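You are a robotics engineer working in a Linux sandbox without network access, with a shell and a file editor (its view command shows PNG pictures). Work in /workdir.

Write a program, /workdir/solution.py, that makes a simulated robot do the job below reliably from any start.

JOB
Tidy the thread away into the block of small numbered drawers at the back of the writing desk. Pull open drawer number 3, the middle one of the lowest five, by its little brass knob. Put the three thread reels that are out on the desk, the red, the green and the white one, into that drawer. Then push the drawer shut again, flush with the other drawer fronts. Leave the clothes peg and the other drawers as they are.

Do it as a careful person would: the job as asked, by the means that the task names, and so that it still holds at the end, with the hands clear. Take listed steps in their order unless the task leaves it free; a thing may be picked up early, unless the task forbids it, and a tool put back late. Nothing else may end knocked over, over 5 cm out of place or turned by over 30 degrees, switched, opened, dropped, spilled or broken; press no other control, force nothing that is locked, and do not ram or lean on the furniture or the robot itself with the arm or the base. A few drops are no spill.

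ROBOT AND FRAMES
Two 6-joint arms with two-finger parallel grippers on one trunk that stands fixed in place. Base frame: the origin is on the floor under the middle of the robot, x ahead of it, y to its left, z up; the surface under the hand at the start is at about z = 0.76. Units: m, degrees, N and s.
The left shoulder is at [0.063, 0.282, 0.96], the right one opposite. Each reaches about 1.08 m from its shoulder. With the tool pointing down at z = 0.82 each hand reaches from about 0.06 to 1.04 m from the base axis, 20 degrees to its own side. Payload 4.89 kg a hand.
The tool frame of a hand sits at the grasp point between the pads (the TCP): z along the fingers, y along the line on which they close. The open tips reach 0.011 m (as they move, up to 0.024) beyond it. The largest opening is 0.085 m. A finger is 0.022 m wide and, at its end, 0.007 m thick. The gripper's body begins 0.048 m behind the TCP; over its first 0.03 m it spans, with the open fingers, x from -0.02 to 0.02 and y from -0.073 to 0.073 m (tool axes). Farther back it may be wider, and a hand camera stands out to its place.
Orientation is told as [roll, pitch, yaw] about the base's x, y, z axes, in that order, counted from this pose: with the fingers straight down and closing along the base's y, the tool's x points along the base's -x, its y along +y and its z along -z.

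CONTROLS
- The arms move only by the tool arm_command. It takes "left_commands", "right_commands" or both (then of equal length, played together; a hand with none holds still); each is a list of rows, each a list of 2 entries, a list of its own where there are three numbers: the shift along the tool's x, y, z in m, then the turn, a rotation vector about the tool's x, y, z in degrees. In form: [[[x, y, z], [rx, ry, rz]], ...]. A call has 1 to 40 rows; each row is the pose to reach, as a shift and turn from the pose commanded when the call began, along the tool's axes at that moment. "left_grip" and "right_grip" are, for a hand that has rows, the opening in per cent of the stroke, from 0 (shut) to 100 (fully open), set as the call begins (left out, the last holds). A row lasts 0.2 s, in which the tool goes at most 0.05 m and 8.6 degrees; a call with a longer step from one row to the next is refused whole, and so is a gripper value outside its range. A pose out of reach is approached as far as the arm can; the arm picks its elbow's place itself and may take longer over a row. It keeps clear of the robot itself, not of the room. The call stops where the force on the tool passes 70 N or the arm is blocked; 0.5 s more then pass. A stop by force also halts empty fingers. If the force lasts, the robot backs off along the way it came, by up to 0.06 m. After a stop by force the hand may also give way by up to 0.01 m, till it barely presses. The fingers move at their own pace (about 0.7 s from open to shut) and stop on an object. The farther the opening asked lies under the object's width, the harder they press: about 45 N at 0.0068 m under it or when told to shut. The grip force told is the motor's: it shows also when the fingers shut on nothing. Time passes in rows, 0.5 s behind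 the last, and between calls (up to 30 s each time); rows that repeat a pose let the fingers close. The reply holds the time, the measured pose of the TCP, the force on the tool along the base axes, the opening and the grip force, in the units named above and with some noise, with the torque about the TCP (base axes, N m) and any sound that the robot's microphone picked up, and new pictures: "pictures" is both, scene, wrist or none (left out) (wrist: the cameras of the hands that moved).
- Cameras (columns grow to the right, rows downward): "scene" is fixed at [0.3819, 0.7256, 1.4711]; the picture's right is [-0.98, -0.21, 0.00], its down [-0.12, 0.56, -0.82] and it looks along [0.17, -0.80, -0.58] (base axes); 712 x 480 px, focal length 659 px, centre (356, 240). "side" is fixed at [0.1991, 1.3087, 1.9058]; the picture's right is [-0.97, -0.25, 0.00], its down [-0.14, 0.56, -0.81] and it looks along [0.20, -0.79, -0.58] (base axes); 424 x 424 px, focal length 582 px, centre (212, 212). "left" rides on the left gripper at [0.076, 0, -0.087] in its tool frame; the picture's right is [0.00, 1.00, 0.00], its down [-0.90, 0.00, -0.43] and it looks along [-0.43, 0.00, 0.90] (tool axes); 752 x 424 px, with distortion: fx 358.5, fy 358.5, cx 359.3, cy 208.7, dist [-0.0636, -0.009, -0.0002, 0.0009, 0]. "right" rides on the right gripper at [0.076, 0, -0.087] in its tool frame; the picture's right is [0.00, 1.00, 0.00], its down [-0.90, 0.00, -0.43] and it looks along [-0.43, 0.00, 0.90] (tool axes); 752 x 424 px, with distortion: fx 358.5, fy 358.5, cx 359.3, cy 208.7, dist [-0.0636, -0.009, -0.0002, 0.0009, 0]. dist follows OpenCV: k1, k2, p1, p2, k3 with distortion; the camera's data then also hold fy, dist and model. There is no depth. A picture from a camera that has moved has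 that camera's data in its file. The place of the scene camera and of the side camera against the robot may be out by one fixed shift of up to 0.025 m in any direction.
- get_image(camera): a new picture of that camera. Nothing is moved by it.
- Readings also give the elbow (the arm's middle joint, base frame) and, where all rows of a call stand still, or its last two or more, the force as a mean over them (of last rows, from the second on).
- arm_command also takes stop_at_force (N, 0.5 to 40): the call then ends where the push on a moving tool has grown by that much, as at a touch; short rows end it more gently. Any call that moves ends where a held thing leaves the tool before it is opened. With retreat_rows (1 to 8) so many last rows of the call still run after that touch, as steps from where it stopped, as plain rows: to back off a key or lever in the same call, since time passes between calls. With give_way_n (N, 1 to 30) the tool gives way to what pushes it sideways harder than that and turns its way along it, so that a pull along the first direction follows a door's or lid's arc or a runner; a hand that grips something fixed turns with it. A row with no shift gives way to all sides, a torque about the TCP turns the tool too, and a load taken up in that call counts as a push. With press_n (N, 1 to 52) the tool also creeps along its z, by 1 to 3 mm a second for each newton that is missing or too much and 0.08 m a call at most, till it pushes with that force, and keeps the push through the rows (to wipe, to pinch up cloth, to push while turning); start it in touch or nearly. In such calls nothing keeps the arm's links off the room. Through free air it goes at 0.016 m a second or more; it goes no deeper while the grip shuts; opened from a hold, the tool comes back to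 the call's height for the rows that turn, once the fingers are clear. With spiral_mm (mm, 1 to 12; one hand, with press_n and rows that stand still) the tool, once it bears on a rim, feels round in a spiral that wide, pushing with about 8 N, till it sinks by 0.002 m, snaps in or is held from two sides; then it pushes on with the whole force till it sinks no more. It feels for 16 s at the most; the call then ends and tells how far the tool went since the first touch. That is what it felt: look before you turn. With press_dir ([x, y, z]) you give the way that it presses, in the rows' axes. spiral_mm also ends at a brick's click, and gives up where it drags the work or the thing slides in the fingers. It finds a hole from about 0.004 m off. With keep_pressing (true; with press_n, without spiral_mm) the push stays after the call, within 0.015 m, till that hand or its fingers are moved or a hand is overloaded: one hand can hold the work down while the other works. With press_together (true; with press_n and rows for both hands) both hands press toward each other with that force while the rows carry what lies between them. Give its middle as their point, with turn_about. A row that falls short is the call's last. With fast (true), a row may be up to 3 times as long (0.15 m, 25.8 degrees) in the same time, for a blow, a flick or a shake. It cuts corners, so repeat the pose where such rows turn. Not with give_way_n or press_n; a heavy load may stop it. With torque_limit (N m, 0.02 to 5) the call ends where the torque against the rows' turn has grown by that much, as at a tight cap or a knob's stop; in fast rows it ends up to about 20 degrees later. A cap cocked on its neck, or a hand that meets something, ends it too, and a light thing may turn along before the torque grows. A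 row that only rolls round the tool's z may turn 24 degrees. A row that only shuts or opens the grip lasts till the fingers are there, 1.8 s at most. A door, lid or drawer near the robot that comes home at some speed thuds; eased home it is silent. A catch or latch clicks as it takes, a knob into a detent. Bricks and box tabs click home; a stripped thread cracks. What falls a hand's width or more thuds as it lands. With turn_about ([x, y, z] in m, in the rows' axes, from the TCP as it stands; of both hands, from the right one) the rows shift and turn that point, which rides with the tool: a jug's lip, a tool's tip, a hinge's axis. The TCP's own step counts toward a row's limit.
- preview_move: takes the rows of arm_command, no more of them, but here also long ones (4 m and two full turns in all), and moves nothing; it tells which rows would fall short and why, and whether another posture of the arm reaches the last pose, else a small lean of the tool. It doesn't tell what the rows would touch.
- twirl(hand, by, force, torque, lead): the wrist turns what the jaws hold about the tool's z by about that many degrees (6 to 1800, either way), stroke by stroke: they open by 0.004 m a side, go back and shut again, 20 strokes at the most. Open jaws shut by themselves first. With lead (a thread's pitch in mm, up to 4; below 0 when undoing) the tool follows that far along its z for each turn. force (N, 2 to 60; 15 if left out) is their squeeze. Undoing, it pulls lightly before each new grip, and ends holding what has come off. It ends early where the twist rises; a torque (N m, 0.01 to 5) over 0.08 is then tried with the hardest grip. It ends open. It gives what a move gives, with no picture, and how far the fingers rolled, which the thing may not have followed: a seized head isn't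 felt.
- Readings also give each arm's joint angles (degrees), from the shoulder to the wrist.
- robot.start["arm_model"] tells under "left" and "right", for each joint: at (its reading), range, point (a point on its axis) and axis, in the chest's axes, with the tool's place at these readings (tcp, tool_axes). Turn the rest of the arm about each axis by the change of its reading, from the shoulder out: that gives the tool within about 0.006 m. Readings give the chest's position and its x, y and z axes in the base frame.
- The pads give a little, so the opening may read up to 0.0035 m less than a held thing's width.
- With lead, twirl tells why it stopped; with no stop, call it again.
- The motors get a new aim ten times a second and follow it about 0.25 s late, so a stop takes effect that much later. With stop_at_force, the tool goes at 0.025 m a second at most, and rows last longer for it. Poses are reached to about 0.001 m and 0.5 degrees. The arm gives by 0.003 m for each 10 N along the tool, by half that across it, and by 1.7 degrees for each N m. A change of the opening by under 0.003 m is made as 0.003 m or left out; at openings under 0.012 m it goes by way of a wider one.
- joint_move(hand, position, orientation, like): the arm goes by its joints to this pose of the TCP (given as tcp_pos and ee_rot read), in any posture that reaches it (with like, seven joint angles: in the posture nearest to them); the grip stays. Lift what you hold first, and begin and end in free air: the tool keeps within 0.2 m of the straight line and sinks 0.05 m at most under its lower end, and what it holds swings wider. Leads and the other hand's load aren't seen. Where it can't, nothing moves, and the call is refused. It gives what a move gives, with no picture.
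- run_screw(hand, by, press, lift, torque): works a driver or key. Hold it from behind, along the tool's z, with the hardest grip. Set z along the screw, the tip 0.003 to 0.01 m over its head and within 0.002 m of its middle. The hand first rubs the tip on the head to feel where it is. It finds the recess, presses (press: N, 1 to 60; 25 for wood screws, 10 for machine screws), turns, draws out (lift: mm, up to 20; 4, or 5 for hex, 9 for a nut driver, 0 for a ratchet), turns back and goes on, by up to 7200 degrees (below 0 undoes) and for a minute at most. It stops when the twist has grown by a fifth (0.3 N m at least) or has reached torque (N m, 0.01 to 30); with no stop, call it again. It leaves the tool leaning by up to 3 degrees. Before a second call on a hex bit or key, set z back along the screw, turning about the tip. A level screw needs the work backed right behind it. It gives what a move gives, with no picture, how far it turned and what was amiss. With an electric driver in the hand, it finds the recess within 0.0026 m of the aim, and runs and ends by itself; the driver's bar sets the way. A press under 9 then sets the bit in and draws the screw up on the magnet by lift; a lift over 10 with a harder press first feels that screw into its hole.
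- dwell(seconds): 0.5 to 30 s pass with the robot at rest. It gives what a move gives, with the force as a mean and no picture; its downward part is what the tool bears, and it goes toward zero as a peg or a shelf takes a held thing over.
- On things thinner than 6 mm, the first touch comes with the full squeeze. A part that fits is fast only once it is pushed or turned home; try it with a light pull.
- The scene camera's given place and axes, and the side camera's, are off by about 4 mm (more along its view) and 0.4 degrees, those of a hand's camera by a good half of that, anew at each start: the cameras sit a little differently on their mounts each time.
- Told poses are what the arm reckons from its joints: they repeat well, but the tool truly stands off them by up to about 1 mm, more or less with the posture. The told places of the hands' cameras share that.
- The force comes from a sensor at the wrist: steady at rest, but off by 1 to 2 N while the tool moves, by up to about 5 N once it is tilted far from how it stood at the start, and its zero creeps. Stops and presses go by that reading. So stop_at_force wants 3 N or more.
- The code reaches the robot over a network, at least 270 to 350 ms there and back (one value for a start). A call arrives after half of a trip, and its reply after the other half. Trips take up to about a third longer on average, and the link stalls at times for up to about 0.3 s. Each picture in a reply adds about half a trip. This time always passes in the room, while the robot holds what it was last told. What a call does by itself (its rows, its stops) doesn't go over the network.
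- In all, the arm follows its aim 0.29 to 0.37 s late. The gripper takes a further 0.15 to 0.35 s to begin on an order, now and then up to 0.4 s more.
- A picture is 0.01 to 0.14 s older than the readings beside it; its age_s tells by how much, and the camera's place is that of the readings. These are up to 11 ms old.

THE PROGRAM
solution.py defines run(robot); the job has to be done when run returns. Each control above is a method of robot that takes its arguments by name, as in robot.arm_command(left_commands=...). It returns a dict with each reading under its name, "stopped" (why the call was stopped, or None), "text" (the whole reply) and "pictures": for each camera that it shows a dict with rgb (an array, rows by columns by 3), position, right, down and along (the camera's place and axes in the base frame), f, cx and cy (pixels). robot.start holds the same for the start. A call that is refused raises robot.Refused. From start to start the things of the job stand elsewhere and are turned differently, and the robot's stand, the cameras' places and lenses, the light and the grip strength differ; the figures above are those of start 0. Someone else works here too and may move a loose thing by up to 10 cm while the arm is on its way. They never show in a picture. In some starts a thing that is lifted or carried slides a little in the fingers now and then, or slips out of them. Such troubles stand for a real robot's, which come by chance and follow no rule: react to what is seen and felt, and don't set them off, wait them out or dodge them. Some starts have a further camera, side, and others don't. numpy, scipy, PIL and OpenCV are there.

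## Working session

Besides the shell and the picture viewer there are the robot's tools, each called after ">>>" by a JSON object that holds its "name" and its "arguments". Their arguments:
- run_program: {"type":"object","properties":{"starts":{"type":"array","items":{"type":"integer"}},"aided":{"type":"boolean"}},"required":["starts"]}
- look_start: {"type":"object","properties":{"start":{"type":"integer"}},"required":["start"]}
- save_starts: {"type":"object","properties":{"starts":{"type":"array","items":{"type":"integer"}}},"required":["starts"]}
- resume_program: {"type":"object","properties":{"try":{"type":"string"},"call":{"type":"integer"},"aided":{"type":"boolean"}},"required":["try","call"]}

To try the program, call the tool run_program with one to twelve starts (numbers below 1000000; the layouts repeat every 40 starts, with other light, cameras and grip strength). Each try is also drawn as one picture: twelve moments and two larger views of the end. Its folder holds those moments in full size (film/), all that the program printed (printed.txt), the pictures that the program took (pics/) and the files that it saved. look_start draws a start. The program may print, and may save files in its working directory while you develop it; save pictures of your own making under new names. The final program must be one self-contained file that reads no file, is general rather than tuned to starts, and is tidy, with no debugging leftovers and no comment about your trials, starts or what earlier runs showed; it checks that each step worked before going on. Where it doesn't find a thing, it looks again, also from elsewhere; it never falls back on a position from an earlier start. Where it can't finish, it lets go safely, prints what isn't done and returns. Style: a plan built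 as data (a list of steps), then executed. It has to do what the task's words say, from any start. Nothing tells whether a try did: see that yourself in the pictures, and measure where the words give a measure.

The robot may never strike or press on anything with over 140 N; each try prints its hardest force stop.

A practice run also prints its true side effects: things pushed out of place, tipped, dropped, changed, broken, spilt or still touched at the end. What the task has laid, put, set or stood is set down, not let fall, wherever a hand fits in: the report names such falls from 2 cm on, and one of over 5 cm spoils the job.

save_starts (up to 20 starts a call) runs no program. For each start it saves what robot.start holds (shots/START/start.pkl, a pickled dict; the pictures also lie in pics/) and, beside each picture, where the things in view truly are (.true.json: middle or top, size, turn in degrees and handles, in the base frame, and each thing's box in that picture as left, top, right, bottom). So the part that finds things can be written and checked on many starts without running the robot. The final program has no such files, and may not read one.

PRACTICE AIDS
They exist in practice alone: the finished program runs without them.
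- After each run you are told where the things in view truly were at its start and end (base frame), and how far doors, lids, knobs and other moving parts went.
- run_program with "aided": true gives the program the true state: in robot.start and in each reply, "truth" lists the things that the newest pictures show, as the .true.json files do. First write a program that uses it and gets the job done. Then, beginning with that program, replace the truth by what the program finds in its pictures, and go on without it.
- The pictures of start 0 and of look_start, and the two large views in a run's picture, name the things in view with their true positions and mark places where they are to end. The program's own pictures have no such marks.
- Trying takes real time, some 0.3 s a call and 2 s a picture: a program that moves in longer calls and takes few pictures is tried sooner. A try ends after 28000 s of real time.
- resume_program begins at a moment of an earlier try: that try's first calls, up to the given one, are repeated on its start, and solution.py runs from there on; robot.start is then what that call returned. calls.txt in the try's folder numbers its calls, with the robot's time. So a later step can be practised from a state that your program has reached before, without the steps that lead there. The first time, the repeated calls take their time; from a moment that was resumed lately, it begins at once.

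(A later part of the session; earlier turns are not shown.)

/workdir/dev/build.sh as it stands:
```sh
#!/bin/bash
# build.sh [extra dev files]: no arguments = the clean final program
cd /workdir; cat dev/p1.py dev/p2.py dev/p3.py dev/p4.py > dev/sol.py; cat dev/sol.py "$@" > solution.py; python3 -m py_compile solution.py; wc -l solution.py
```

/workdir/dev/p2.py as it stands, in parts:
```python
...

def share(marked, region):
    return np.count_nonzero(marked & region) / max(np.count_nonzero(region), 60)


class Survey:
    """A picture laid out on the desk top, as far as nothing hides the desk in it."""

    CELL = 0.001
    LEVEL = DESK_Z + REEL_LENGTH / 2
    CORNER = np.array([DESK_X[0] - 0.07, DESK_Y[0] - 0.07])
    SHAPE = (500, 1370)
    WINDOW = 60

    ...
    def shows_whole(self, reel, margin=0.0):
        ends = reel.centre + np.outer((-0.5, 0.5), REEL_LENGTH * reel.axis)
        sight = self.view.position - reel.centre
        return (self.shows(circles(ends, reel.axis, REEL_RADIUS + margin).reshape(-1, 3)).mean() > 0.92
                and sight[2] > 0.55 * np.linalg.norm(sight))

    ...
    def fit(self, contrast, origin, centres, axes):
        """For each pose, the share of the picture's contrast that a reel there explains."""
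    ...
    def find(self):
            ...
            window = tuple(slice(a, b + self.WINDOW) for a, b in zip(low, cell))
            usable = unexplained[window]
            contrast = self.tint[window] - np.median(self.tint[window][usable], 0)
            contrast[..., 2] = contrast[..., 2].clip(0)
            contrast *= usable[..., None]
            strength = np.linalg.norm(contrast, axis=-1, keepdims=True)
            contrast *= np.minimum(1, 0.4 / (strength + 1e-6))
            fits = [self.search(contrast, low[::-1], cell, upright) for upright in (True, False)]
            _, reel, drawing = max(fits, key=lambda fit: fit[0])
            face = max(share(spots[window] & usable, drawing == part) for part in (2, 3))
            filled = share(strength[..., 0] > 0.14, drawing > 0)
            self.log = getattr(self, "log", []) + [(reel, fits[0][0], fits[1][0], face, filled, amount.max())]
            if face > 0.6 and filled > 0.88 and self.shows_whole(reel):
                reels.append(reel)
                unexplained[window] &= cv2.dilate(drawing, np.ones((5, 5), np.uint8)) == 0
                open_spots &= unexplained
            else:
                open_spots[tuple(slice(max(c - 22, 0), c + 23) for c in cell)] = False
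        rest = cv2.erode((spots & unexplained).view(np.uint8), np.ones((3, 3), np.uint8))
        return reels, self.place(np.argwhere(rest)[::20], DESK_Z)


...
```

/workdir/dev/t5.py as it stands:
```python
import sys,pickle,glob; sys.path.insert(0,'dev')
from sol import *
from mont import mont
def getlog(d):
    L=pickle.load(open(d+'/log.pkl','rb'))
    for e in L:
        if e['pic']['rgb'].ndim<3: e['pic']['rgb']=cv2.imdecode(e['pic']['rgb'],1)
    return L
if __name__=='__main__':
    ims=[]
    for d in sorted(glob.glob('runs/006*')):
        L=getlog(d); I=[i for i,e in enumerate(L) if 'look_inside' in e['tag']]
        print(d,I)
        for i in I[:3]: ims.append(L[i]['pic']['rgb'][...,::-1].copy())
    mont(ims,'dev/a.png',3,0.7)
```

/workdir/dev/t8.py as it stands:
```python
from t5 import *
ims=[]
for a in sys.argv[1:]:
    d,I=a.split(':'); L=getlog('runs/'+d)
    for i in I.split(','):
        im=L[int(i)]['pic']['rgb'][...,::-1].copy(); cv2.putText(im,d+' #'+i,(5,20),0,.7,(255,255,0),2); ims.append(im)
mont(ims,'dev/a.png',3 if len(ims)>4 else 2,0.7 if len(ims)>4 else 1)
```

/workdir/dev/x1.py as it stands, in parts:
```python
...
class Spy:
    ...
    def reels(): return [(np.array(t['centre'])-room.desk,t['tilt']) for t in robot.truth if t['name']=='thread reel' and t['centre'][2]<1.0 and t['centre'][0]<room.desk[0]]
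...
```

>>> {"name": "run_program", "arguments": {"starts": [0,5,24,1], "aided": true}}

```text
start 0: the program ran to its end; ended at 238 s after 97 calls; force stops 0; side effects: none; picture: runs/007_start0/film.png
truly, at the start (base frame, m): sewing drawer number three middle [0.798, 0.17, 0.815], slid to 0.0 (shut 0.0, open 0.133); thread reel middle [0.495, 0.071, 0.781], turned -70.0 degrees; thread reel middle [0.608, 0.065, 0.781], turned -59.0 degrees; thread reel middle [0.582, -0.01, 0.781], turned -99.0 degrees; sewing drawer number twelve middle [0.798, 0.35, 1.045], slid to 0.0 (shut 0.0, open 0.133); sewing drawer number fifteen middle [0.798, -0.187, 1.045], slid to 0.0 (shut 0.0, open 0.133); sewing drawer number fourteen middle [0.798, -0.009, 1.045], slid to 0.0 (shut 0.0, open 0.133); sewing drawer number thirteen middle [0.798, 0.17, 1.045], slid to 0.0 (shut 0.0, open 0.133); sewing drawer number ten middle [0.798, -0.187, 0.93], slid to 0.0 (shut 0.0, open 0.133); thread reel middle [0.841, -0.036, 1.034], turned -91.0 degrees; sewing drawer number seven middle [0.798, 0.35, 0.93], slid to 0.0 (shut 0.0, open 0.133); sewing drawer number nine middle [0.798, -0.009, 0.93], slid to 0.0 (shut 0.0, open 0.133); sewing drawer number eleven middle [0.798, 0.529, 1.045], slid to 0.0 (shut 0.0, open 0.133); sewing drawer number eight middle [0.798, 0.17, 0.93], slid to 0.0 (shut 0.0, open 0.133); thread reel middle [0.841, 0.502, 1.034], turned -90.0 degrees; clothes peg middle [0.455, -0.2, 0.765], turned -90.0 degrees
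truly, at the end (base frame, m): sewing drawer number three middle [0.798, 0.17, 0.815], slid to 0.0 (shut 0.0, open 0.133); thread reel middle [0.782, 0.22, 0.804], turned -67.0 degrees; thread reel middle [0.808, 0.173, 0.804], turned -59.0 degrees; thread reel middle [0.789, 0.122, 0.804], turned -88.0 degrees; desk fan vanes middle [0.703, -0.45, 1.025], turned to 0.0 degrees (shut 0.0, open 180.0); sewing drawer number eleven middle [0.798, 0.529, 1.045], slid to 0.0 (shut 0.0, open 0.133); sewing drawer number twelve middle [0.798, 0.35, 1.045], slid to 0.0 (shut 0.0, open 0.133); desk fan speed dial middle [0.675, -0.45, 0.807], turned to 0.0 degrees (shut 0.0, open 120.0); desk fan middle [0.745, -0.45, 0.959], turned -90.0 degrees; sewing drawer number six middle [0.798, 0.529, 0.93], slid to 0.0 (shut 0.0, open 0.133); thread reel middle [0.841, 0.502, 1.034], turned -90.0 degrees; sewing drawer number seven middle [0.798, 0.35, 0.93], slid to 0.0 (shut 0.0, open 0.133); clothes peg middle [0.455, -0.2, 0.765], turned -90.0 degrees
truly, parts that move: sewing drawer number three slides from 0 (shut) to 133 (open) mm: 0 at the start, 0 to 132.6 on the way, 0 at the end; sewing drawer number twelve slides from 0 (shut) to 133 (open) mm: 0 at the start, 0 to 0 on the way, 0 at the end; sewing drawer number fifteen slides from 0 (shut) to 133 (open) mm: 0 at the start, 0 to 0 on the way, 0 at the end; sewing drawer number fourteen slides from 0 (shut) to 133 (open) mm: 0 at the start, 0 to 0 on the way, 0 at the end; sewing drawer number thirteen slides from 0 (shut) to 133 (open) mm: 0 at the start, 0 to 0 on the way, 0 at the end; sewing drawer number ten slides from 0 (shut) to 133 (open) mm: 0 at the start, 0 to 0 on the way, 0 at the end; sewing drawer number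 seven slides from 0 (shut) to 133 (open) mm: 0 at the start, 0 to 0 on the way, 0 at the end; sewing drawer number nine slides from 0 (shut) to 133 (open) mm: 0 at the start, 0 to 0 on the way, 0 at the end
Done: draw the hands back.
Done: find the block of drawers.
Done: measure where drawer 3 is.
Done: clear the way and pull drawer 3 open.
Trying again: the reel is no longer where it was.
Done: put the three reels into the drawer.
Done: push the drawer shut.
Done: take the hands clear.

start 5: the program ran to its end; ended at 232 s after 92 calls; force stops 0; side effects: none; picture: runs/007_start5/film.png
truly, at the start (base frame, m): sewing drawer number three middle [0.848, 0.02, 0.815], slid to 0.0 (shut 0.0, open 0.133); thread reel middle [0.617, -0.158, 0.781], turned 37.0 degrees; thread reel middle [0.546, -0.162, 0.781], turned -109.0 degrees; thread reel middle [0.644, -0.397, 0.781], turned 137.0 degrees; sewing drawer number fifteen middle [0.848, -0.338, 1.045], slid to 0.0 (shut 0.0, open 0.133); sewing drawer number fourteen middle [0.848, -0.159, 1.045], slid to 0.0 (shut 0.0, open 0.133); thread reel middle [0.893, -0.31, 1.034], turned -92.0 degrees; thread reel middle [0.89, -0.364, 1.034], turned -93.0 degrees; thread reel middle [0.891, -0.186, 1.034], turned -91.0 degrees; sewing drawer number ten middle [0.848, -0.338, 0.93], slid to 0.0 (shut 0.0, open 0.133); sewing drawer number nine middle [0.848, -0.159, 0.93], slid to 0.0 (shut 0.0, open 0.133); thread reel middle [0.892, -0.132, 1.034], turned -88.0 degrees; desk fan vanes middle [0.753, -0.6, 1.025], turned to 0.0 degrees (shut 0.0, open 180.0); clothes peg middle [0.55, -0.41, 0.765], turned -90.0 degrees; sewing drawer number thirteen middle [0.848, 0.02, 1.045],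 slid to 0.0 (shut 0.0, open 0.133); sewing drawer number twelve middle [0.848, 0.199, 1.045], slid to 0.0 (shut 0.0, open 0.133)
truly, at the end (base frame, m): sewing drawer number three middle [0.848, 0.02, 0.815], slid to 0.0 (shut 0.0, open 0.133); thread reel middle [0.834, -0.027, 0.804], turned 38.0 degrees; thread reel middle [0.834, 0.068, 0.804], turned -109.0 degrees; thread reel middle [0.86, 0.018, 0.804], turned 177.0 degrees; desk fan vanes middle [0.753, -0.6, 1.025], turned to 0.0 degrees (shut 0.0, open 180.0); sewing drawer number eleven middle [0.848, 0.378, 1.045], slid to 0.0 (shut 0.0, open 0.133); sewing drawer number twelve middle [0.848, 0.199, 1.045], slid to 0.0 (shut 0.0, open 0.133); sewing drawer number six middle [0.848, 0.378, 0.93], slid to 0.0 (shut 0.0, open 0.133); sewing drawer number seven middle [0.848, 0.199, 0.93], slid to 0.0 (shut 0.0, open 0.133); desk fan speed dial middle [0.725, -0.6, 0.807], turned to 0.0 degrees (shut 0.0, open 120.0); desk fan middle [0.795, -0.6, 0.959], turned -90.0 degrees; thread reel middle [0.893, 0.173, 1.034], turned -92.0 degrees
truly, parts that move: sewing drawer number three slides from 0 (shut) to 133 (open) mm: 0 at the start, 0 to 132.6 on the way, 0 at the end; sewing drawer number fifteen slides from 0 (shut) to 133 (open) mm: 0 at the start, 0 to 0 on the way, 0 at the end; sewing drawer number fourteen slides from 0 (shut) to 133 (open) mm: 0 at the start, 0 to 0 on the way, 0 at the end; sewing drawer number ten slides from 0 (shut) to 133 (open) mm: 0 at the start, 0 to 0 on the way, 0 at the end; sewing drawer number nine slides from 0 (shut) to 133 (open) mm: 0 at the start, 0 to 0 on the way, 0 at the end; desk fan vanes turns from 0 (shut) to 180 (open) degrees: 0 at the start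, 0 to 0 on the way, 0 at the end; sewing drawer number thirteen slides from 0 (shut) to 133 (open) mm: 0 at the start, 0 to 0 on the way, 0 at the end; sewing drawer number twelve slides from 0 (shut) to 133 (open) mm: 0 at the start, 0 to 0 on the way, 0 at the end
Done: draw the hands back.
Done: find the block of drawers.
Done: measure where drawer 3 is.
Done: clear the way and pull drawer 3 open.
Done: put the three reels into the drawer.
Done: push the drawer shut.
Done: take the hands clear.

start 24: the program ran to its end; ended at 200 s after 79 calls; force stops 0; side effects: none; picture: runs/007_start24/film.png
truly, at the start (base frame, m): sewing drawer number three middle [0.848, 0.17, 0.815], slid to 0.0 (shut 0.0, open 0.133); thread reel middle [0.736, -0.043, 0.781], turned -6.0 degrees; thread reel middle [0.665, -0.018, 0.781], turned 83.0 degrees; thread reel middle [0.537, -0.186, 0.781], turned 172.0 degrees; sewing drawer number thirteen middle [0.848, 0.17, 1.045], slid to 0.0 (shut 0.0, open 0.133); sewing drawer number fifteen middle [0.848, -0.188, 1.045], slid to 0.0 (shut 0.0, open 0.133); sewing drawer number twelve middle [0.848, 0.349, 1.045], slid to 0.0 (shut 0.0, open 0.133); desk fan vanes middle [0.753, -0.45, 1.025], turned to 0.0 degrees (shut 0.0, open 180.0); sewing drawer number eight middle [0.848, 0.17, 0.93], slid to 0.0 (shut 0.0, open 0.133); sewing drawer number fourteen middle [0.848, -0.009, 1.045], slid to 0.0 (shut 0.0, open 0.133); sewing drawer number seven middle [0.848, 0.349, 0.93], slid to 0.0 (shut 0.0, open 0.133); sewing drawer number ten middle [0.848, -0.188, 0.93], slid to 0.0 (shut 0.0, open 0.133); clothes peg middle [0.622, -0.2, 0.765], turned -90.0 degrees
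truly, at the end (base frame, m): sewing drawer number three middle [0.848, 0.17, 0.815], slid to 0.0 (shut 0.0, open 0.133); thread reel middle [0.86, 0.172, 0.804], turned -46.0 degrees; thread reel middle [0.835, 0.127, 0.804], turned 85.0 degrees; thread reel middle [0.834, 0.218, 0.804], turned 170.0 degrees; desk fan vanes middle [0.753, -0.45, 1.025], turned to 0.0 degrees (shut 0.0, open 180.0); desk fan speed dial middle [0.725, -0.45, 0.807], turned to 0.0 degrees (shut 0.0, open 120.0); sewing drawer number twelve middle [0.848, 0.349, 1.045], slid to 0.0 (shut 0.0, open 0.133); desk fan middle [0.795, -0.45, 0.959], turned -90.0 degrees; sewing drawer number six middle [0.848, 0.528, 0.93], slid to 0.0 (shut 0.0, open 0.133); sewing drawer number seven middle [0.848, 0.349, 0.93], slid to 0.0 (shut 0.0, open 0.133)
truly, parts that move: sewing drawer number three slides from 0 (shut) to 133 (open) mm: 0 at the start, 0 to 132.6 on the way, 0 at the end; sewing drawer number thirteen slides from 0 (shut) to 133 (open) mm: 0 at the start, 0 to 0 on the way, 0 at the end; sewing drawer number fifteen slides from 0 (shut) to 133 (open) mm: 0 at the start, 0 to 0 on the way, 0 at the end; sewing drawer number twelve slides from 0 (shut) to 133 (open) mm: 0 at the start, 0 to 0 on the way, 0 at the end; desk fan vanes turns from 0 (shut) to 180 (open) degrees: 0 at the start, 0 to 0 on the way, 0 at the end; sewing drawer number eight slides from 0 (shut) to 133 (open) mm: 0 at the start, 0 to 0 on the way, 0 at the end; sewing drawer number fourteen slides from 0 (shut) to 133 (open) mm: 0 at the start, 0 to 0 on the way, 0 at the end; sewing drawer number seven slides from 0 (shut) to 133 (open) mm: 0 at the start, 0 to 0 on the way, 0 at the end
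Done: draw the hands back.
Done: find the block of drawers.
Done: measure where drawer 3 is.
Done: clear the way and pull drawer 3 open.
Done: put the three reels into the drawer.
Done: push the drawer shut.
Done: take the hands clear.

start 1: the program ran to its end; ended at 376 s after 153 calls; force stops 0; side effects: none; picture: runs/007_start1/film.png
truly, at the start (base frame, m): sewing drawer number three middle [0.798, 0.17, 0.815], slid to 0.0 (shut 0.0, open 0.133); thread reel middle [0.431, 0.136, 0.781], turned -145.0 degrees; thread reel middle [0.586, 0.183, 0.781], turned -112.0 degrees; thread reel middle [0.487, -0.305, 0.781], turned -4.0 degrees; sewing drawer number twelve middle [0.798, 0.35, 1.045], slid to 0.0 (shut 0.0, open 0.133); sewing drawer number thirteen middle [0.798, 0.17, 1.045], slid to 0.0 (shut 0.0, open 0.133); sewing drawer number fifteen middle [0.798, -0.187, 1.045], slid to 0.0 (shut 0.0, open 0.133); sewing drawer number eleven middle [0.798, 0.529, 1.045], slid to 0.0 (shut 0.0, open 0.133); sewing drawer number seven middle [0.798, 0.35, 0.93], slid to 0.0 (shut 0.0, open 0.133); thread reel middle [0.843, -0.16, 1.034], turned -92.0 degrees; sewing drawer number fourteen middle [0.798, -0.009, 1.045], slid to 0.0 (shut 0.0, open 0.133); desk fan vanes middle [0.703, -0.45, 1.025], turned to 0.0 degrees (shut 0.0, open 180.0); sewing drawer number eight middle [0.798, 0.17, 0.93], slid to 0.0 (shut 0.0, open 0.133); sewing drawer number ten middle [0.798, -0.187, 0.93], slid to 0.0 (shut 0.0, open 0.133); sewing drawer number six middle [0.798, 0.529, 0.93], slid to 0.0 (shut 0.0, open 0.133); sewing drawer number two middle [0.798, 0.35, 0.815], slid to 0.0 (shut 0.0, open 0.133)
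truly, at the end (base frame, m): sewing drawer number three middle [0.665, 0.17, 0.815], slid to 0.1326 (shut 0.0, open 0.133); thread reel middle [0.65, 0.218, 0.804], turned -141.0 degrees; inside of the sewing drawer number three top [0.709, 0.17, 0.783], turned -90.0 degrees; thread reel middle [0.651, 0.125, 0.804], turned -110.0 degrees; thread reel middle [0.459, -0.07, 0.775], turned -80.0 degrees; clothes peg middle [0.535, -0.2, 0.765], turned -90.0 degrees; desk fan vanes middle [0.703, -0.45, 1.025], turned to 0.0 degrees (shut 0.0, open 180.0); desk fan speed dial middle [0.675, -0.45, 0.807], turned to 0.0 degrees (shut 0.0, open 120.0); desk fan middle [0.745, -0.45, 0.959], turned -90.0 degrees
truly, parts that move: sewing drawer number three slides from 0 (shut) to 133 (open) mm: 0 at the start, 0 to 132.6 on the way, 132.6 at the end; sewing drawer number twelve slides from 0 (shut) to 133 (open) mm: 0 at the start, 0 to 0 on the way, 0 at the end; sewing drawer number thirteen slides from 0 (shut) to 133 (open) mm: 0 at the start, 0 to 0 on the way, 0 at the end; sewing drawer number fifteen slides from 0 (shut) to 133 (open) mm: 0 at the start, 0 to 0 on the way, 0 at the end; sewing drawer number eleven slides from 0 (shut) to 133 (open) mm: 0 at the start, 0 to 0 on the way, 0 at the end; sewing drawer number seven slides from 0 (shut) to 133 (open) mm: 0 at the start, 0 to 0 on the way, 0 at the end; sewing drawer number fourteen slides from 0 (shut) to 133 (open) mm: 0 at the start, 0 to 0 on the way, 0 at the end; desk fan vanes turns from 0 (shut) to 180 (open) degrees: 0 at the start, 0 to 0 on the way, 0 at the end
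Done: draw the hands back.
Done: find the block of drawers.
Done: measure where drawer 3 is.
Done: clear the way and pull drawer 3 open.
Trying again: the left hand did not arrive: stopped in row 12 (left hand): the held thing left the tool; the commanded pose is now the measured one.
Trying again: the reel is no longer where it was.
Trying again: the reel is no longer where it was.
Trying again: the reel is no longer where it was.
Trying again: the reel is no longer where it was.
Trying again: the reel is no longer where it was.
Trying again: the reel is no longer where it was.
Trying again: the reel is no longer where it was.
Trying again: the reel is no longer where it was.
Trying again: the reel is no longer where it was.
Trying again: the reel is no longer where it was.
Trying again: the reel is no longer where it was.
Not done: put the three reels into the drawer; push the drawer shut; take the hands clear.
```

```bash
cd /workdir; grep -n "INHAND" runs/007_start1/trace.txt | cut -c1-80 | awk '{printf "%s | ", $0} END{print ""}' | sed 's/ *INHAND err mm//g'; grep -B12 -A22 "held thing left" runs/007_start1/trace.txt | cut -c1-190 | head -42
```

```text
20: [-2.1 -0.  -0.1] tilt 0 model 0 | 22: [-1.5 -0.  -0.3] tilt 0 model 0 | 24: [-1.2  0.2 -0.9] tilt 0 model 0 | 26: [-1.7  0.5 -0.4] tilt 0 model 0 | 28: [-1.7  0.5 -0.4] tilt 0 model 0 | 54: [-0.7 -0.3 -0.1] tilt 1 model 0 | 56: [0.  0.5 0.1] tilt 20 model 20 | 58: [-0.2  0.5  0.7] tilt 20 model 20 | 60: [-0.9  0.1  0.1] tilt 21 model 20 | 62: [0.1 1.8 1.8] tilt 16 model 20 | 74: [-0.4  0.7 -0.3] tilt 0 model 0 | 76: [-0.9  0.7 -0.3] tilt 20 model 20 | 78: [-1.2  0.2  0.2] tilt 20 model 20 | 80: [-1.3  0.8 -0.3] tilt 20 model 20 | 82: [-2.3 -1.7  1.6] tilt 14 model 20 | 94: [-1.2  0.   1.1] tilt 0 model 0 | 96: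 [-30.2 133.   92. ] tilt 0 model 0 | 99: [-30.1 132.9  92.2] tilt 0 model 0 | 
  149.6 l stow_reels/stow/set_down 9 [-0.0878 -0.0202  0.854 ] [-19.9, 0.0, 0.2] op 0.0384 F [-0.4, -0.8, -0.3]  
  151.7 l stow_reels/stow/set_down 6 [-0.0881  0.011   0.9392] [-20.0, -0.1, -0.3] op 0.0384 F [-0.9, 0.1, -0.4]  
  154.5 l stow_reels/stow/look_inside/go 9 [-0.0927  0.0003  0.9999] [-0.1, 0.0, -0.2] op 0.0847 F [0.3, -0.8, 0.1]  
LOOK_INSIDE #14 (['U[-31. -27.] err[-2.1 -0. ] t0', 'U[-89.  47.] err[-1.1 -0.5] t0', 'U[-31.  28.] err[-1.6 -0.5] t0', 'U[-88. -45.] err[-1.6  0. ] t0'], 'stowed', 2) cpu 0.1
CHOOSE_BERTH #14 [ 0.05  -0.002 14.     0.   ] cpu 1.1
  160.2 l stow_reels/stow/take/go 16 [-0.2683 -0.4751  0.8533] [0.0, -13.8, 0.1] op 0.0581 F [0.8, -0.6, -0.3]  
LOOK #15 (['U[-252. -476.] err[-1.9 -0. ] t0'], 'known', 1, 'clutter', 140) cpu 1.7
  163.7 l stow_reels/stow/take 2 [-0.2681 -0.4749  0.8534] [-0.1, -13.8, 0.1] op 0.0581 F [0.9, -0.5, 0.1]  
  167.0 l stow_reels/stow/take 12 [-0.2554 -0.4757  0.805 ] [-0.2, -14.3, -0.4] op 0.0581 F [0.8, 0.1, 0.4]  
  169.7 l stow_reels/stow/take/grip 6 [-0.2554 -0.4757  0.8052] [-0.2, -14.3, -0.4] op 0.0316 F [0.2, -0.1, 0.4]  
  171.6 l stow_reels/stow/take 5 [-0.268  -0.4756  0.8536] [-0.1, -13.8, 0.1] op 0.0316 F [0.7, -1.1, 0.2]  
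      INHAND err mm [-1.2  0.   1.1] tilt 0 model 0
  174.7 l stow_reels/stow/set_down/go 20 [-0.1417 -0.1781  0.9101] [-0.2, -14.1, 0.0] op 0.0092 F [0.9, -0.7, 0.1] STOP stopped in row 12 (left hand): the held thing left the tool; the comma
      INHAND err mm [-30.2 133.   92. ] tilt 0 model 0
>>> Trying again: the left hand did not arrive: stopped in row 12 (left hand): the held thing left the tool; the commanded pose is now the measured one.
  176.4 l recover 4 [-0.1416 -0.1782  0.9101] [-0.1, -14.1, 0.0] op 0.0 F [0.6, -0.9, -0.5]  
      INHAND err mm [-30.1 132.9  92.2] tilt 0 model 0
  179.1 l recover/grip 6 [-0.1416 -0.1782  0.9101] [-0.1, -14.1, 0.0] op 0.0401 F [0.8, -0.8, -0.7]  
  182.0 l stow_reels/find_reels/go 10 [-0.3199 -0.1992  1.1303] [-0.1, -8.0, -0.1] op 0.0853 F [0.8, -1.1, -0.1]  
LOOK #16 (['L[-280. -241.] err[-1.4 -0.4] t91'], 'known', 1, 'clutter', 85) cpu 1.6
CHOOSE_BERTH #16 [ 0.05  -0.002 14.     0.   ] cpu 1.1
  188.1 l stow_reels/shift/take/go 10 [-0.3263 -0.249   0.8234] [-0.1, -44.8, 9.9] op 0.0581 F [1.4, -1.3, 1.1]  
LOOK #17 ([], 'known', 1, 'clutter', 684) cpu 1.6
>>> Trying again: the reel is no longer where it was.
  191.9 l recover 4 [-0.3263 -0.2489  0.8235] [-0.1, -44.8, 9.9] op 0.0581 F [1.4, -1.4, 1.3]  
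  193.9 l recover/grip 6 [-0.3263 -0.2489  0.8235] [-0.1, -44.8, 9.9] op 0.0581 F [1.5, -1.2, 1.1]  
  197.3 l recover 12 [-0.3956 -0.2606  0.8944] [-0.1, -44.8, 9.9] op 0.0581 F [1.6, -1.6, 0.2]  
  200.0 l stow_reels/find_reels/go 9 [-0.3209 -0.2002  1.1303] [0.1, -8.1, 0.1] op 0.0853 F [1.3, -0.6, -0.1]  
LOOK #18 (['L[-280. -241.] err[-1.4 -0. ] t91'], 'known', 1, 'clutter', 109) cpu 1.5
CHOOSE_BERTH #18 [ 0.05  -0.002 14.     0.   ] cpu 1.1
  205.9 l stow_reels/shift/take/go 10 [-0.3251 -0.251   0.823 ] [0.2, -45.0, 12.9] op 0.0581 F [0.9, -1.2, 1.0]  
LOOK #19 ([], 'known', 1, 'clutter', 772) cpu 1.6
>>> Trying again: the reel is no longer where it was.
  209.7 l recover 4 [-0.3251 -0.2509  0.8231] [0.2, -45.0, 12.9] op 0.0581 F [1.2, -1.4, 1.1]  
  211.7 l recover/grip 6 [-0.3251 -0.2509  0.8231] [0.2, -45.0, 12.9] op 0.0581 F [1.2, -1.5, 0.9]  
  214.8 l recover 11 [-0.3944 -0.2674  0.8933] [0.2, -45.0, 13.0] op 0.0581 F [1.5, -1.6, 0.1]  
  217.6 l stow_reels/find_reels/go 9 [-0.3203 -0.1997  1.1299] [-0.2, -8.0, 0.1] op 0.0853 F [0.6, -0.5, -0.7]  
```

```bash
cd /workdir; python3 dev/t8.py 007_start1:16,17; python3 dev/t9.py 'runs/007*' 2>&1 | tail -22
```

```text
53 pics 57 whole reels; err mm 50/95/max [1.374 1.865 2.877]
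true pct 0/5/50 [146.912  37.356   0.279   0.924 139.933] [148.216 119.463   0.96    0.926 979.005] [ 191.354  187.968    1.       0.982 1168.96 ]
BAD 007_start24 10 REEL False True True True 2.2864464053020646 [218.55  120.058   0.279   0.985 316.093]
BAD 007_start24 10 REEL False True True True 1.6073549912104688 [161.53   37.356   0.304   0.958 139.933]
false 007_start5 13 peg False True False [] -1 [ 82.364  86.37    0.799   0.811 595.28 ]
false 007_start1 6 none False True False [] -1 [ 22.044  30.202   1.      0.5   424.2  ]
false 007_start1 7 none False True False [] -1 [ 23.933  31.      1.      0.477 429.333]
false 007_start24 3 peg False True False [] -1 [ 58.476  84.163   0.674   0.608 763.067]
false 007_start24 3 peg False True False [] -1 [ 55.375  77.047   0.676   0.603 328.   ]
false 007_start1 24 peg False True False [] -1 [ 41.582  61.009   0.644   0.622 136.   ]
false 007_start1 24 peg False True False [] -1 [ 47.419  69.626   0.628   0.631 282.   ]
false 007_start1 24 peg False True False [] -1 [ 43.277  63.185   0.619   0.634 700.733]
```

View /workdir/dev/a.png

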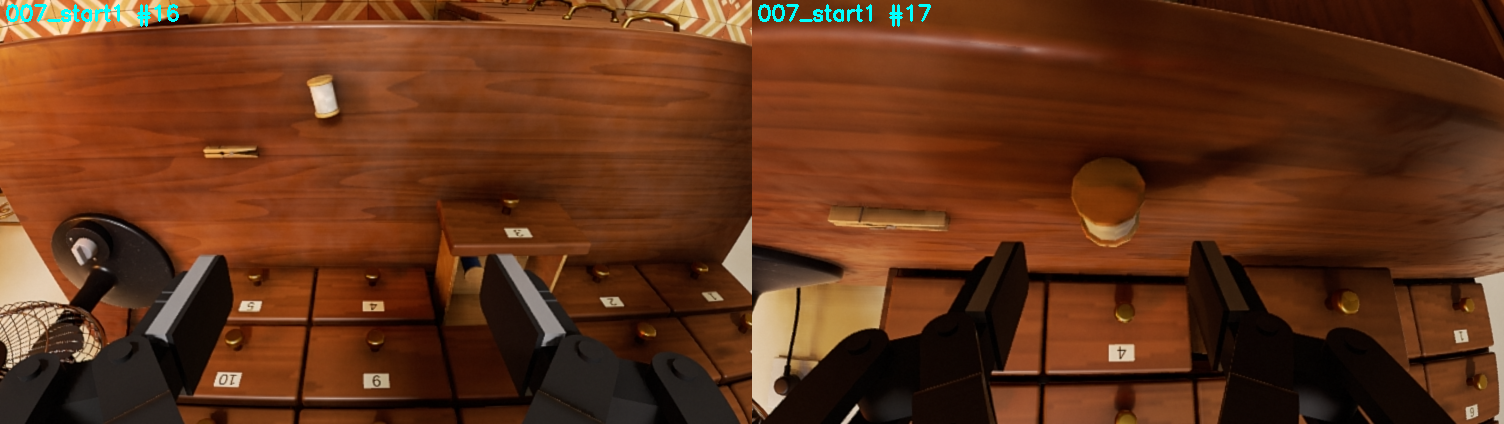

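```bash
cd /workdir; grep -h -B3 -A3 "LOOK #10" runs/007_start24/trace.txt | cut -c1-170; for s in 0 5 24; do grep "INHAND" runs/007_start$s/trace.txt | sed 's/ *INHAND err mm//g; s/tilt //; s/ model /\//' | tr -s ' ' | tr '\n' '|'; echo; done; grep -h "shut_drawer\|LOOK_AT" runs/007_start24/trace.txt | cut -c1-170;  python3 dev/t8.py 007_start24:10,13
```

```text
LOOK_INSIDE #9 (['U[-31. -27.] err[-2.5 -0.2] t0', 'U[-87.  47.] err[-1.5 -1.2] t0', 'U[-32.  28.] err[-2.  -0.2] t0'], 'stowed', 1) cpu 0.1
CHOOSE_BERTH #9 [  0.025  -0.044   0.    -20.   ] cpu 0.0
  97.1 l stow_reels/stow/take/go 8 [-0.1247 -0.1884  0.8544] [0.2, -0.2, -0.2] op 0.0584 F [-0.1, 0.2, -0.3]  
LOOK #10 (['U[-124. -189.] err[-1.6 -0.7] t0'], 'known', 2, 'clutter', 185) cpu 1.1
  100.0 l stow_reels/stow/take 2 [-0.1252 -0.1891  0.8545] [0.2, -0.2, -0.2] op 0.0584 F [-0.1, 0.3, -0.2]  
  103.2 l stow_reels/stow/take 11 [-0.1247 -0.1892  0.8049] [0.2, -0.2, -0.2] op 0.0584 F [0.0, 0.6, 0.0]  
  106.0 l stow_reels/stow/take/grip 6 [-0.1244 -0.1881  0.805 ] [0.2, -0.2, -0.2] op 0.0308 F [0.1, 0.5, 0.2]  
 [-1.1 0.4 0.4] 0/0| [-0.8 0.7 0.3] 0/0| [-0.9 0.3 0.4] 0/0| [-0.8 0.2 0.7] 0/0| [-0.8 0.3 0.7] 0/0| [-1.2 0.3 0.4] 0/0| [-1. -0. -0.1] 20/20| [-0.6 -0.1 0.2] 20/20| [-1.7 -0.1 -0.1] 20/20| [-1.7 2.3 1.9] 14/20| [-1.4 -0.3 0.1] 0/0| [-1.4 -0.5 0.5] 20/20| [-0.4 -0.3 -0.7] 20/20| [-1.1 -0.3 -0.4] 20/20| [-1.1 -2.7 1.6] 13/20| [-1. 0.7 0.6] 0/0| [-1.4 0.9 0.9] 0/0| [-1.6 0.2 1.1] 0/0| [-0.7 0.4 0.7] 0/0| [-0.8 0.5 0.7] 0/0|
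 [-1.3 0.3 0.1] 0/0| [-0.5 0.4 -0.3] 20/20| [-1.2 -0.1 -0.1] 20/20| [-0.6 0.4 -0.2] 20/20| [-0.6 2. 1.5] 15/20| [-1.1 0.4 0.9] 0/0| [-1. 0.1 0.4] 20/20| [-0.6 -0. 1.1] 20/20| [-0.5 0.2 0.3] 20/20| [-1.5 -1.4 2. ] 15/20| [-1.1 -0.6 -0.5] 0/0| [-0.9 -0.4 -0.8] 0/0| [-0.3 -0.1 -0.1] 0/0| [-0.6 -0.1 -0.1] 0/0| [-0.6 -0.1 -0.1] 0/0| [-1.6 0.6 0.3] 1/0| [-0.9 0.4 -0.2] 1/0| [-1.2 0. 0.6] 1/0| [-1.1 -0.3 0.8] 0/0| [-1. -0.3 0.9] 0/0|
 [-1.7 0.8 -0.8] 0/0| [-0.9 0.3 -0.3] 20/20| [-1.1 -0. 0.1] 20/20| [-0.8 0.2 -0.4] 20/20| [-1.9 2.7 1.6] 14/20| [-2.1 0.5 0.2] 0/0| [-1.8 0.8 -0.3] 20/20| [-2. 0.8 -0.1] 20/20| [-1.8 0.4 -0.3] 20/20| [-0.8 -1.1 1.3] 15/20| [-1.1 -0.3 -0.1] 0/0| [-1.6 0.5 -0.1] 0/0| [-1.4 0.5 -0.2] 0/0| [-1.3 0. 0.2] 0/0| [-1.3 0. 0.2] 0/0|
LOOK_AT_FRONT #4 (np.float64(-0.0002485558785226827), 0.0) cpu 0.7
LOOK_AT_FRONT #5 (np.float64(0.13269949416190904), 0.13269997685218646) cpu 0.7
  173.4 l shut_drawer/slide_drawer/go 8 [-0.1897  0.0001  0.8583] [0.3, -39.9, -0.3] op 0.0448 F [3.0, 0.8, -1.3]  
  176.7 l shut_drawer/slide_drawer 11 [-0.1572 -0.0002  0.8203] [0.3, -39.9, -0.3] op 0.0448 F [2.4, 1.2, -1.3]  
  179.5 l shut_drawer/slide_drawer/grip 6 [-0.1574 -0.0003  0.8202] [0.2, -40.2, 0.1] op 0.0236 F [2.6, 0.3, -1.3]  
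  184.3 l shut_drawer/slide_drawer 19 [-0.0349 -0.0004  0.8199] [0.2, -39.9, 0.0] op 0.0236 F [-2.7, -1.3, -1.0]  
  188.1 l shut_drawer/slide_drawer 22 [-0.0248 -0.0004  0.8199] [0.2, -39.8, 0.0] op 0.0236 F [2.4, 0.5, -1.0] STOP stopped in row 15 (left hand): the force on the tool c
  190.9 l shut_drawer/slide_drawer/grip 6 [-0.0243  0.0006  0.8197] [-0.1, -40.3, 0.1] op 0.0452 F [3.0, 1.1, -1.5]  
  193.1 l shut_drawer/slide_drawer 5 [-0.0568  0.0009  0.8578] [-0.1, -40.3, 0.2] op 0.0452 F [3.2, 1.1, -1.7]  
  195.5 l shut_drawer/look_at_front/go 7 [-0.2004  0.0015  0.99  ] [-0.3, -8.0, 0.0] op 0.0853 F [0.5, 0.3, -0.3]  
LOOK_AT_FRONT #16 (np.float64(4.9585462538970226e-05), 0.00010005904814074443) cpu 0.4
```

View /workdir/dev/a.png

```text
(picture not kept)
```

```bash
cd /workdir; python3 - <<'E'
s=open('dev/p2.py').read()
a=s.index("            _, reel, drawing = max(fits"); b=s.index("                reels.append(reel)\n")
s=s[:a]+'''            gain, reel, drawing = max(fits, key=lambda fit: fit[0])
            area = max(np.count_nonzero(drawing), 500)
            filled = np.count_nonzero(strength[drawing > 0] > 0.14) / area
            self.log = getattr(self, "log", []) + [(reel, fits[0][0], fits[1][0], gain / area / 0.16, filled, amount.max())]
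            if gain > 0.085 * area and filled > 0.87 and self.shows_whole(reel):
'''+s[b:]
a=s.index("def share("); b=s.index("class Survey")
s=s[:a]+s[b:]
open('dev/p2.py','w').write(s)
E
bash dev/build.sh dev/spy.py; python3 dev/t9.py 'runs/00[67]*' 2>&1 | tail -12
```

```text
1072 solution.py
127 pics 146 whole reels; err mm 50/95/max [1.232 1.978 2.877]
true pct 0/5/50 [137.331 116.395   0.623   0.918 316.093] [148.984 133.317   0.683   0.94  994.501] [ 240.451  189.974    0.826    0.982 1205.929]
false 007_start5 10 none False True False [] -1 [ 85.638 116.311   0.396   0.929 278.467]
false 007_start0 16 none False True False [] -1 [ 98.627 114.531   0.346   0.969 309.533]
false 006_start24 52 none False True False [] -1 [108.718 115.75    0.347   0.899 166.2  ]
false 006_start24 58 none False True False [] -1 [117.752 124.062   0.369   0.873  75.667]
false 006_start24 40 none False True False [] -1 [113.451 118.602   0.351   0.878  90.8  ]
false 006_start24 37 none False True False [] -1 [109.335 116.297   0.348   0.879  96.   ]
false 006_start24 31 none False True False [] -1 [107.97  113.416   0.337   0.889 151.333]
false 007_start0 13 none False True False [] -1 [105.524 112.847   0.354   0.87  326.333]
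```

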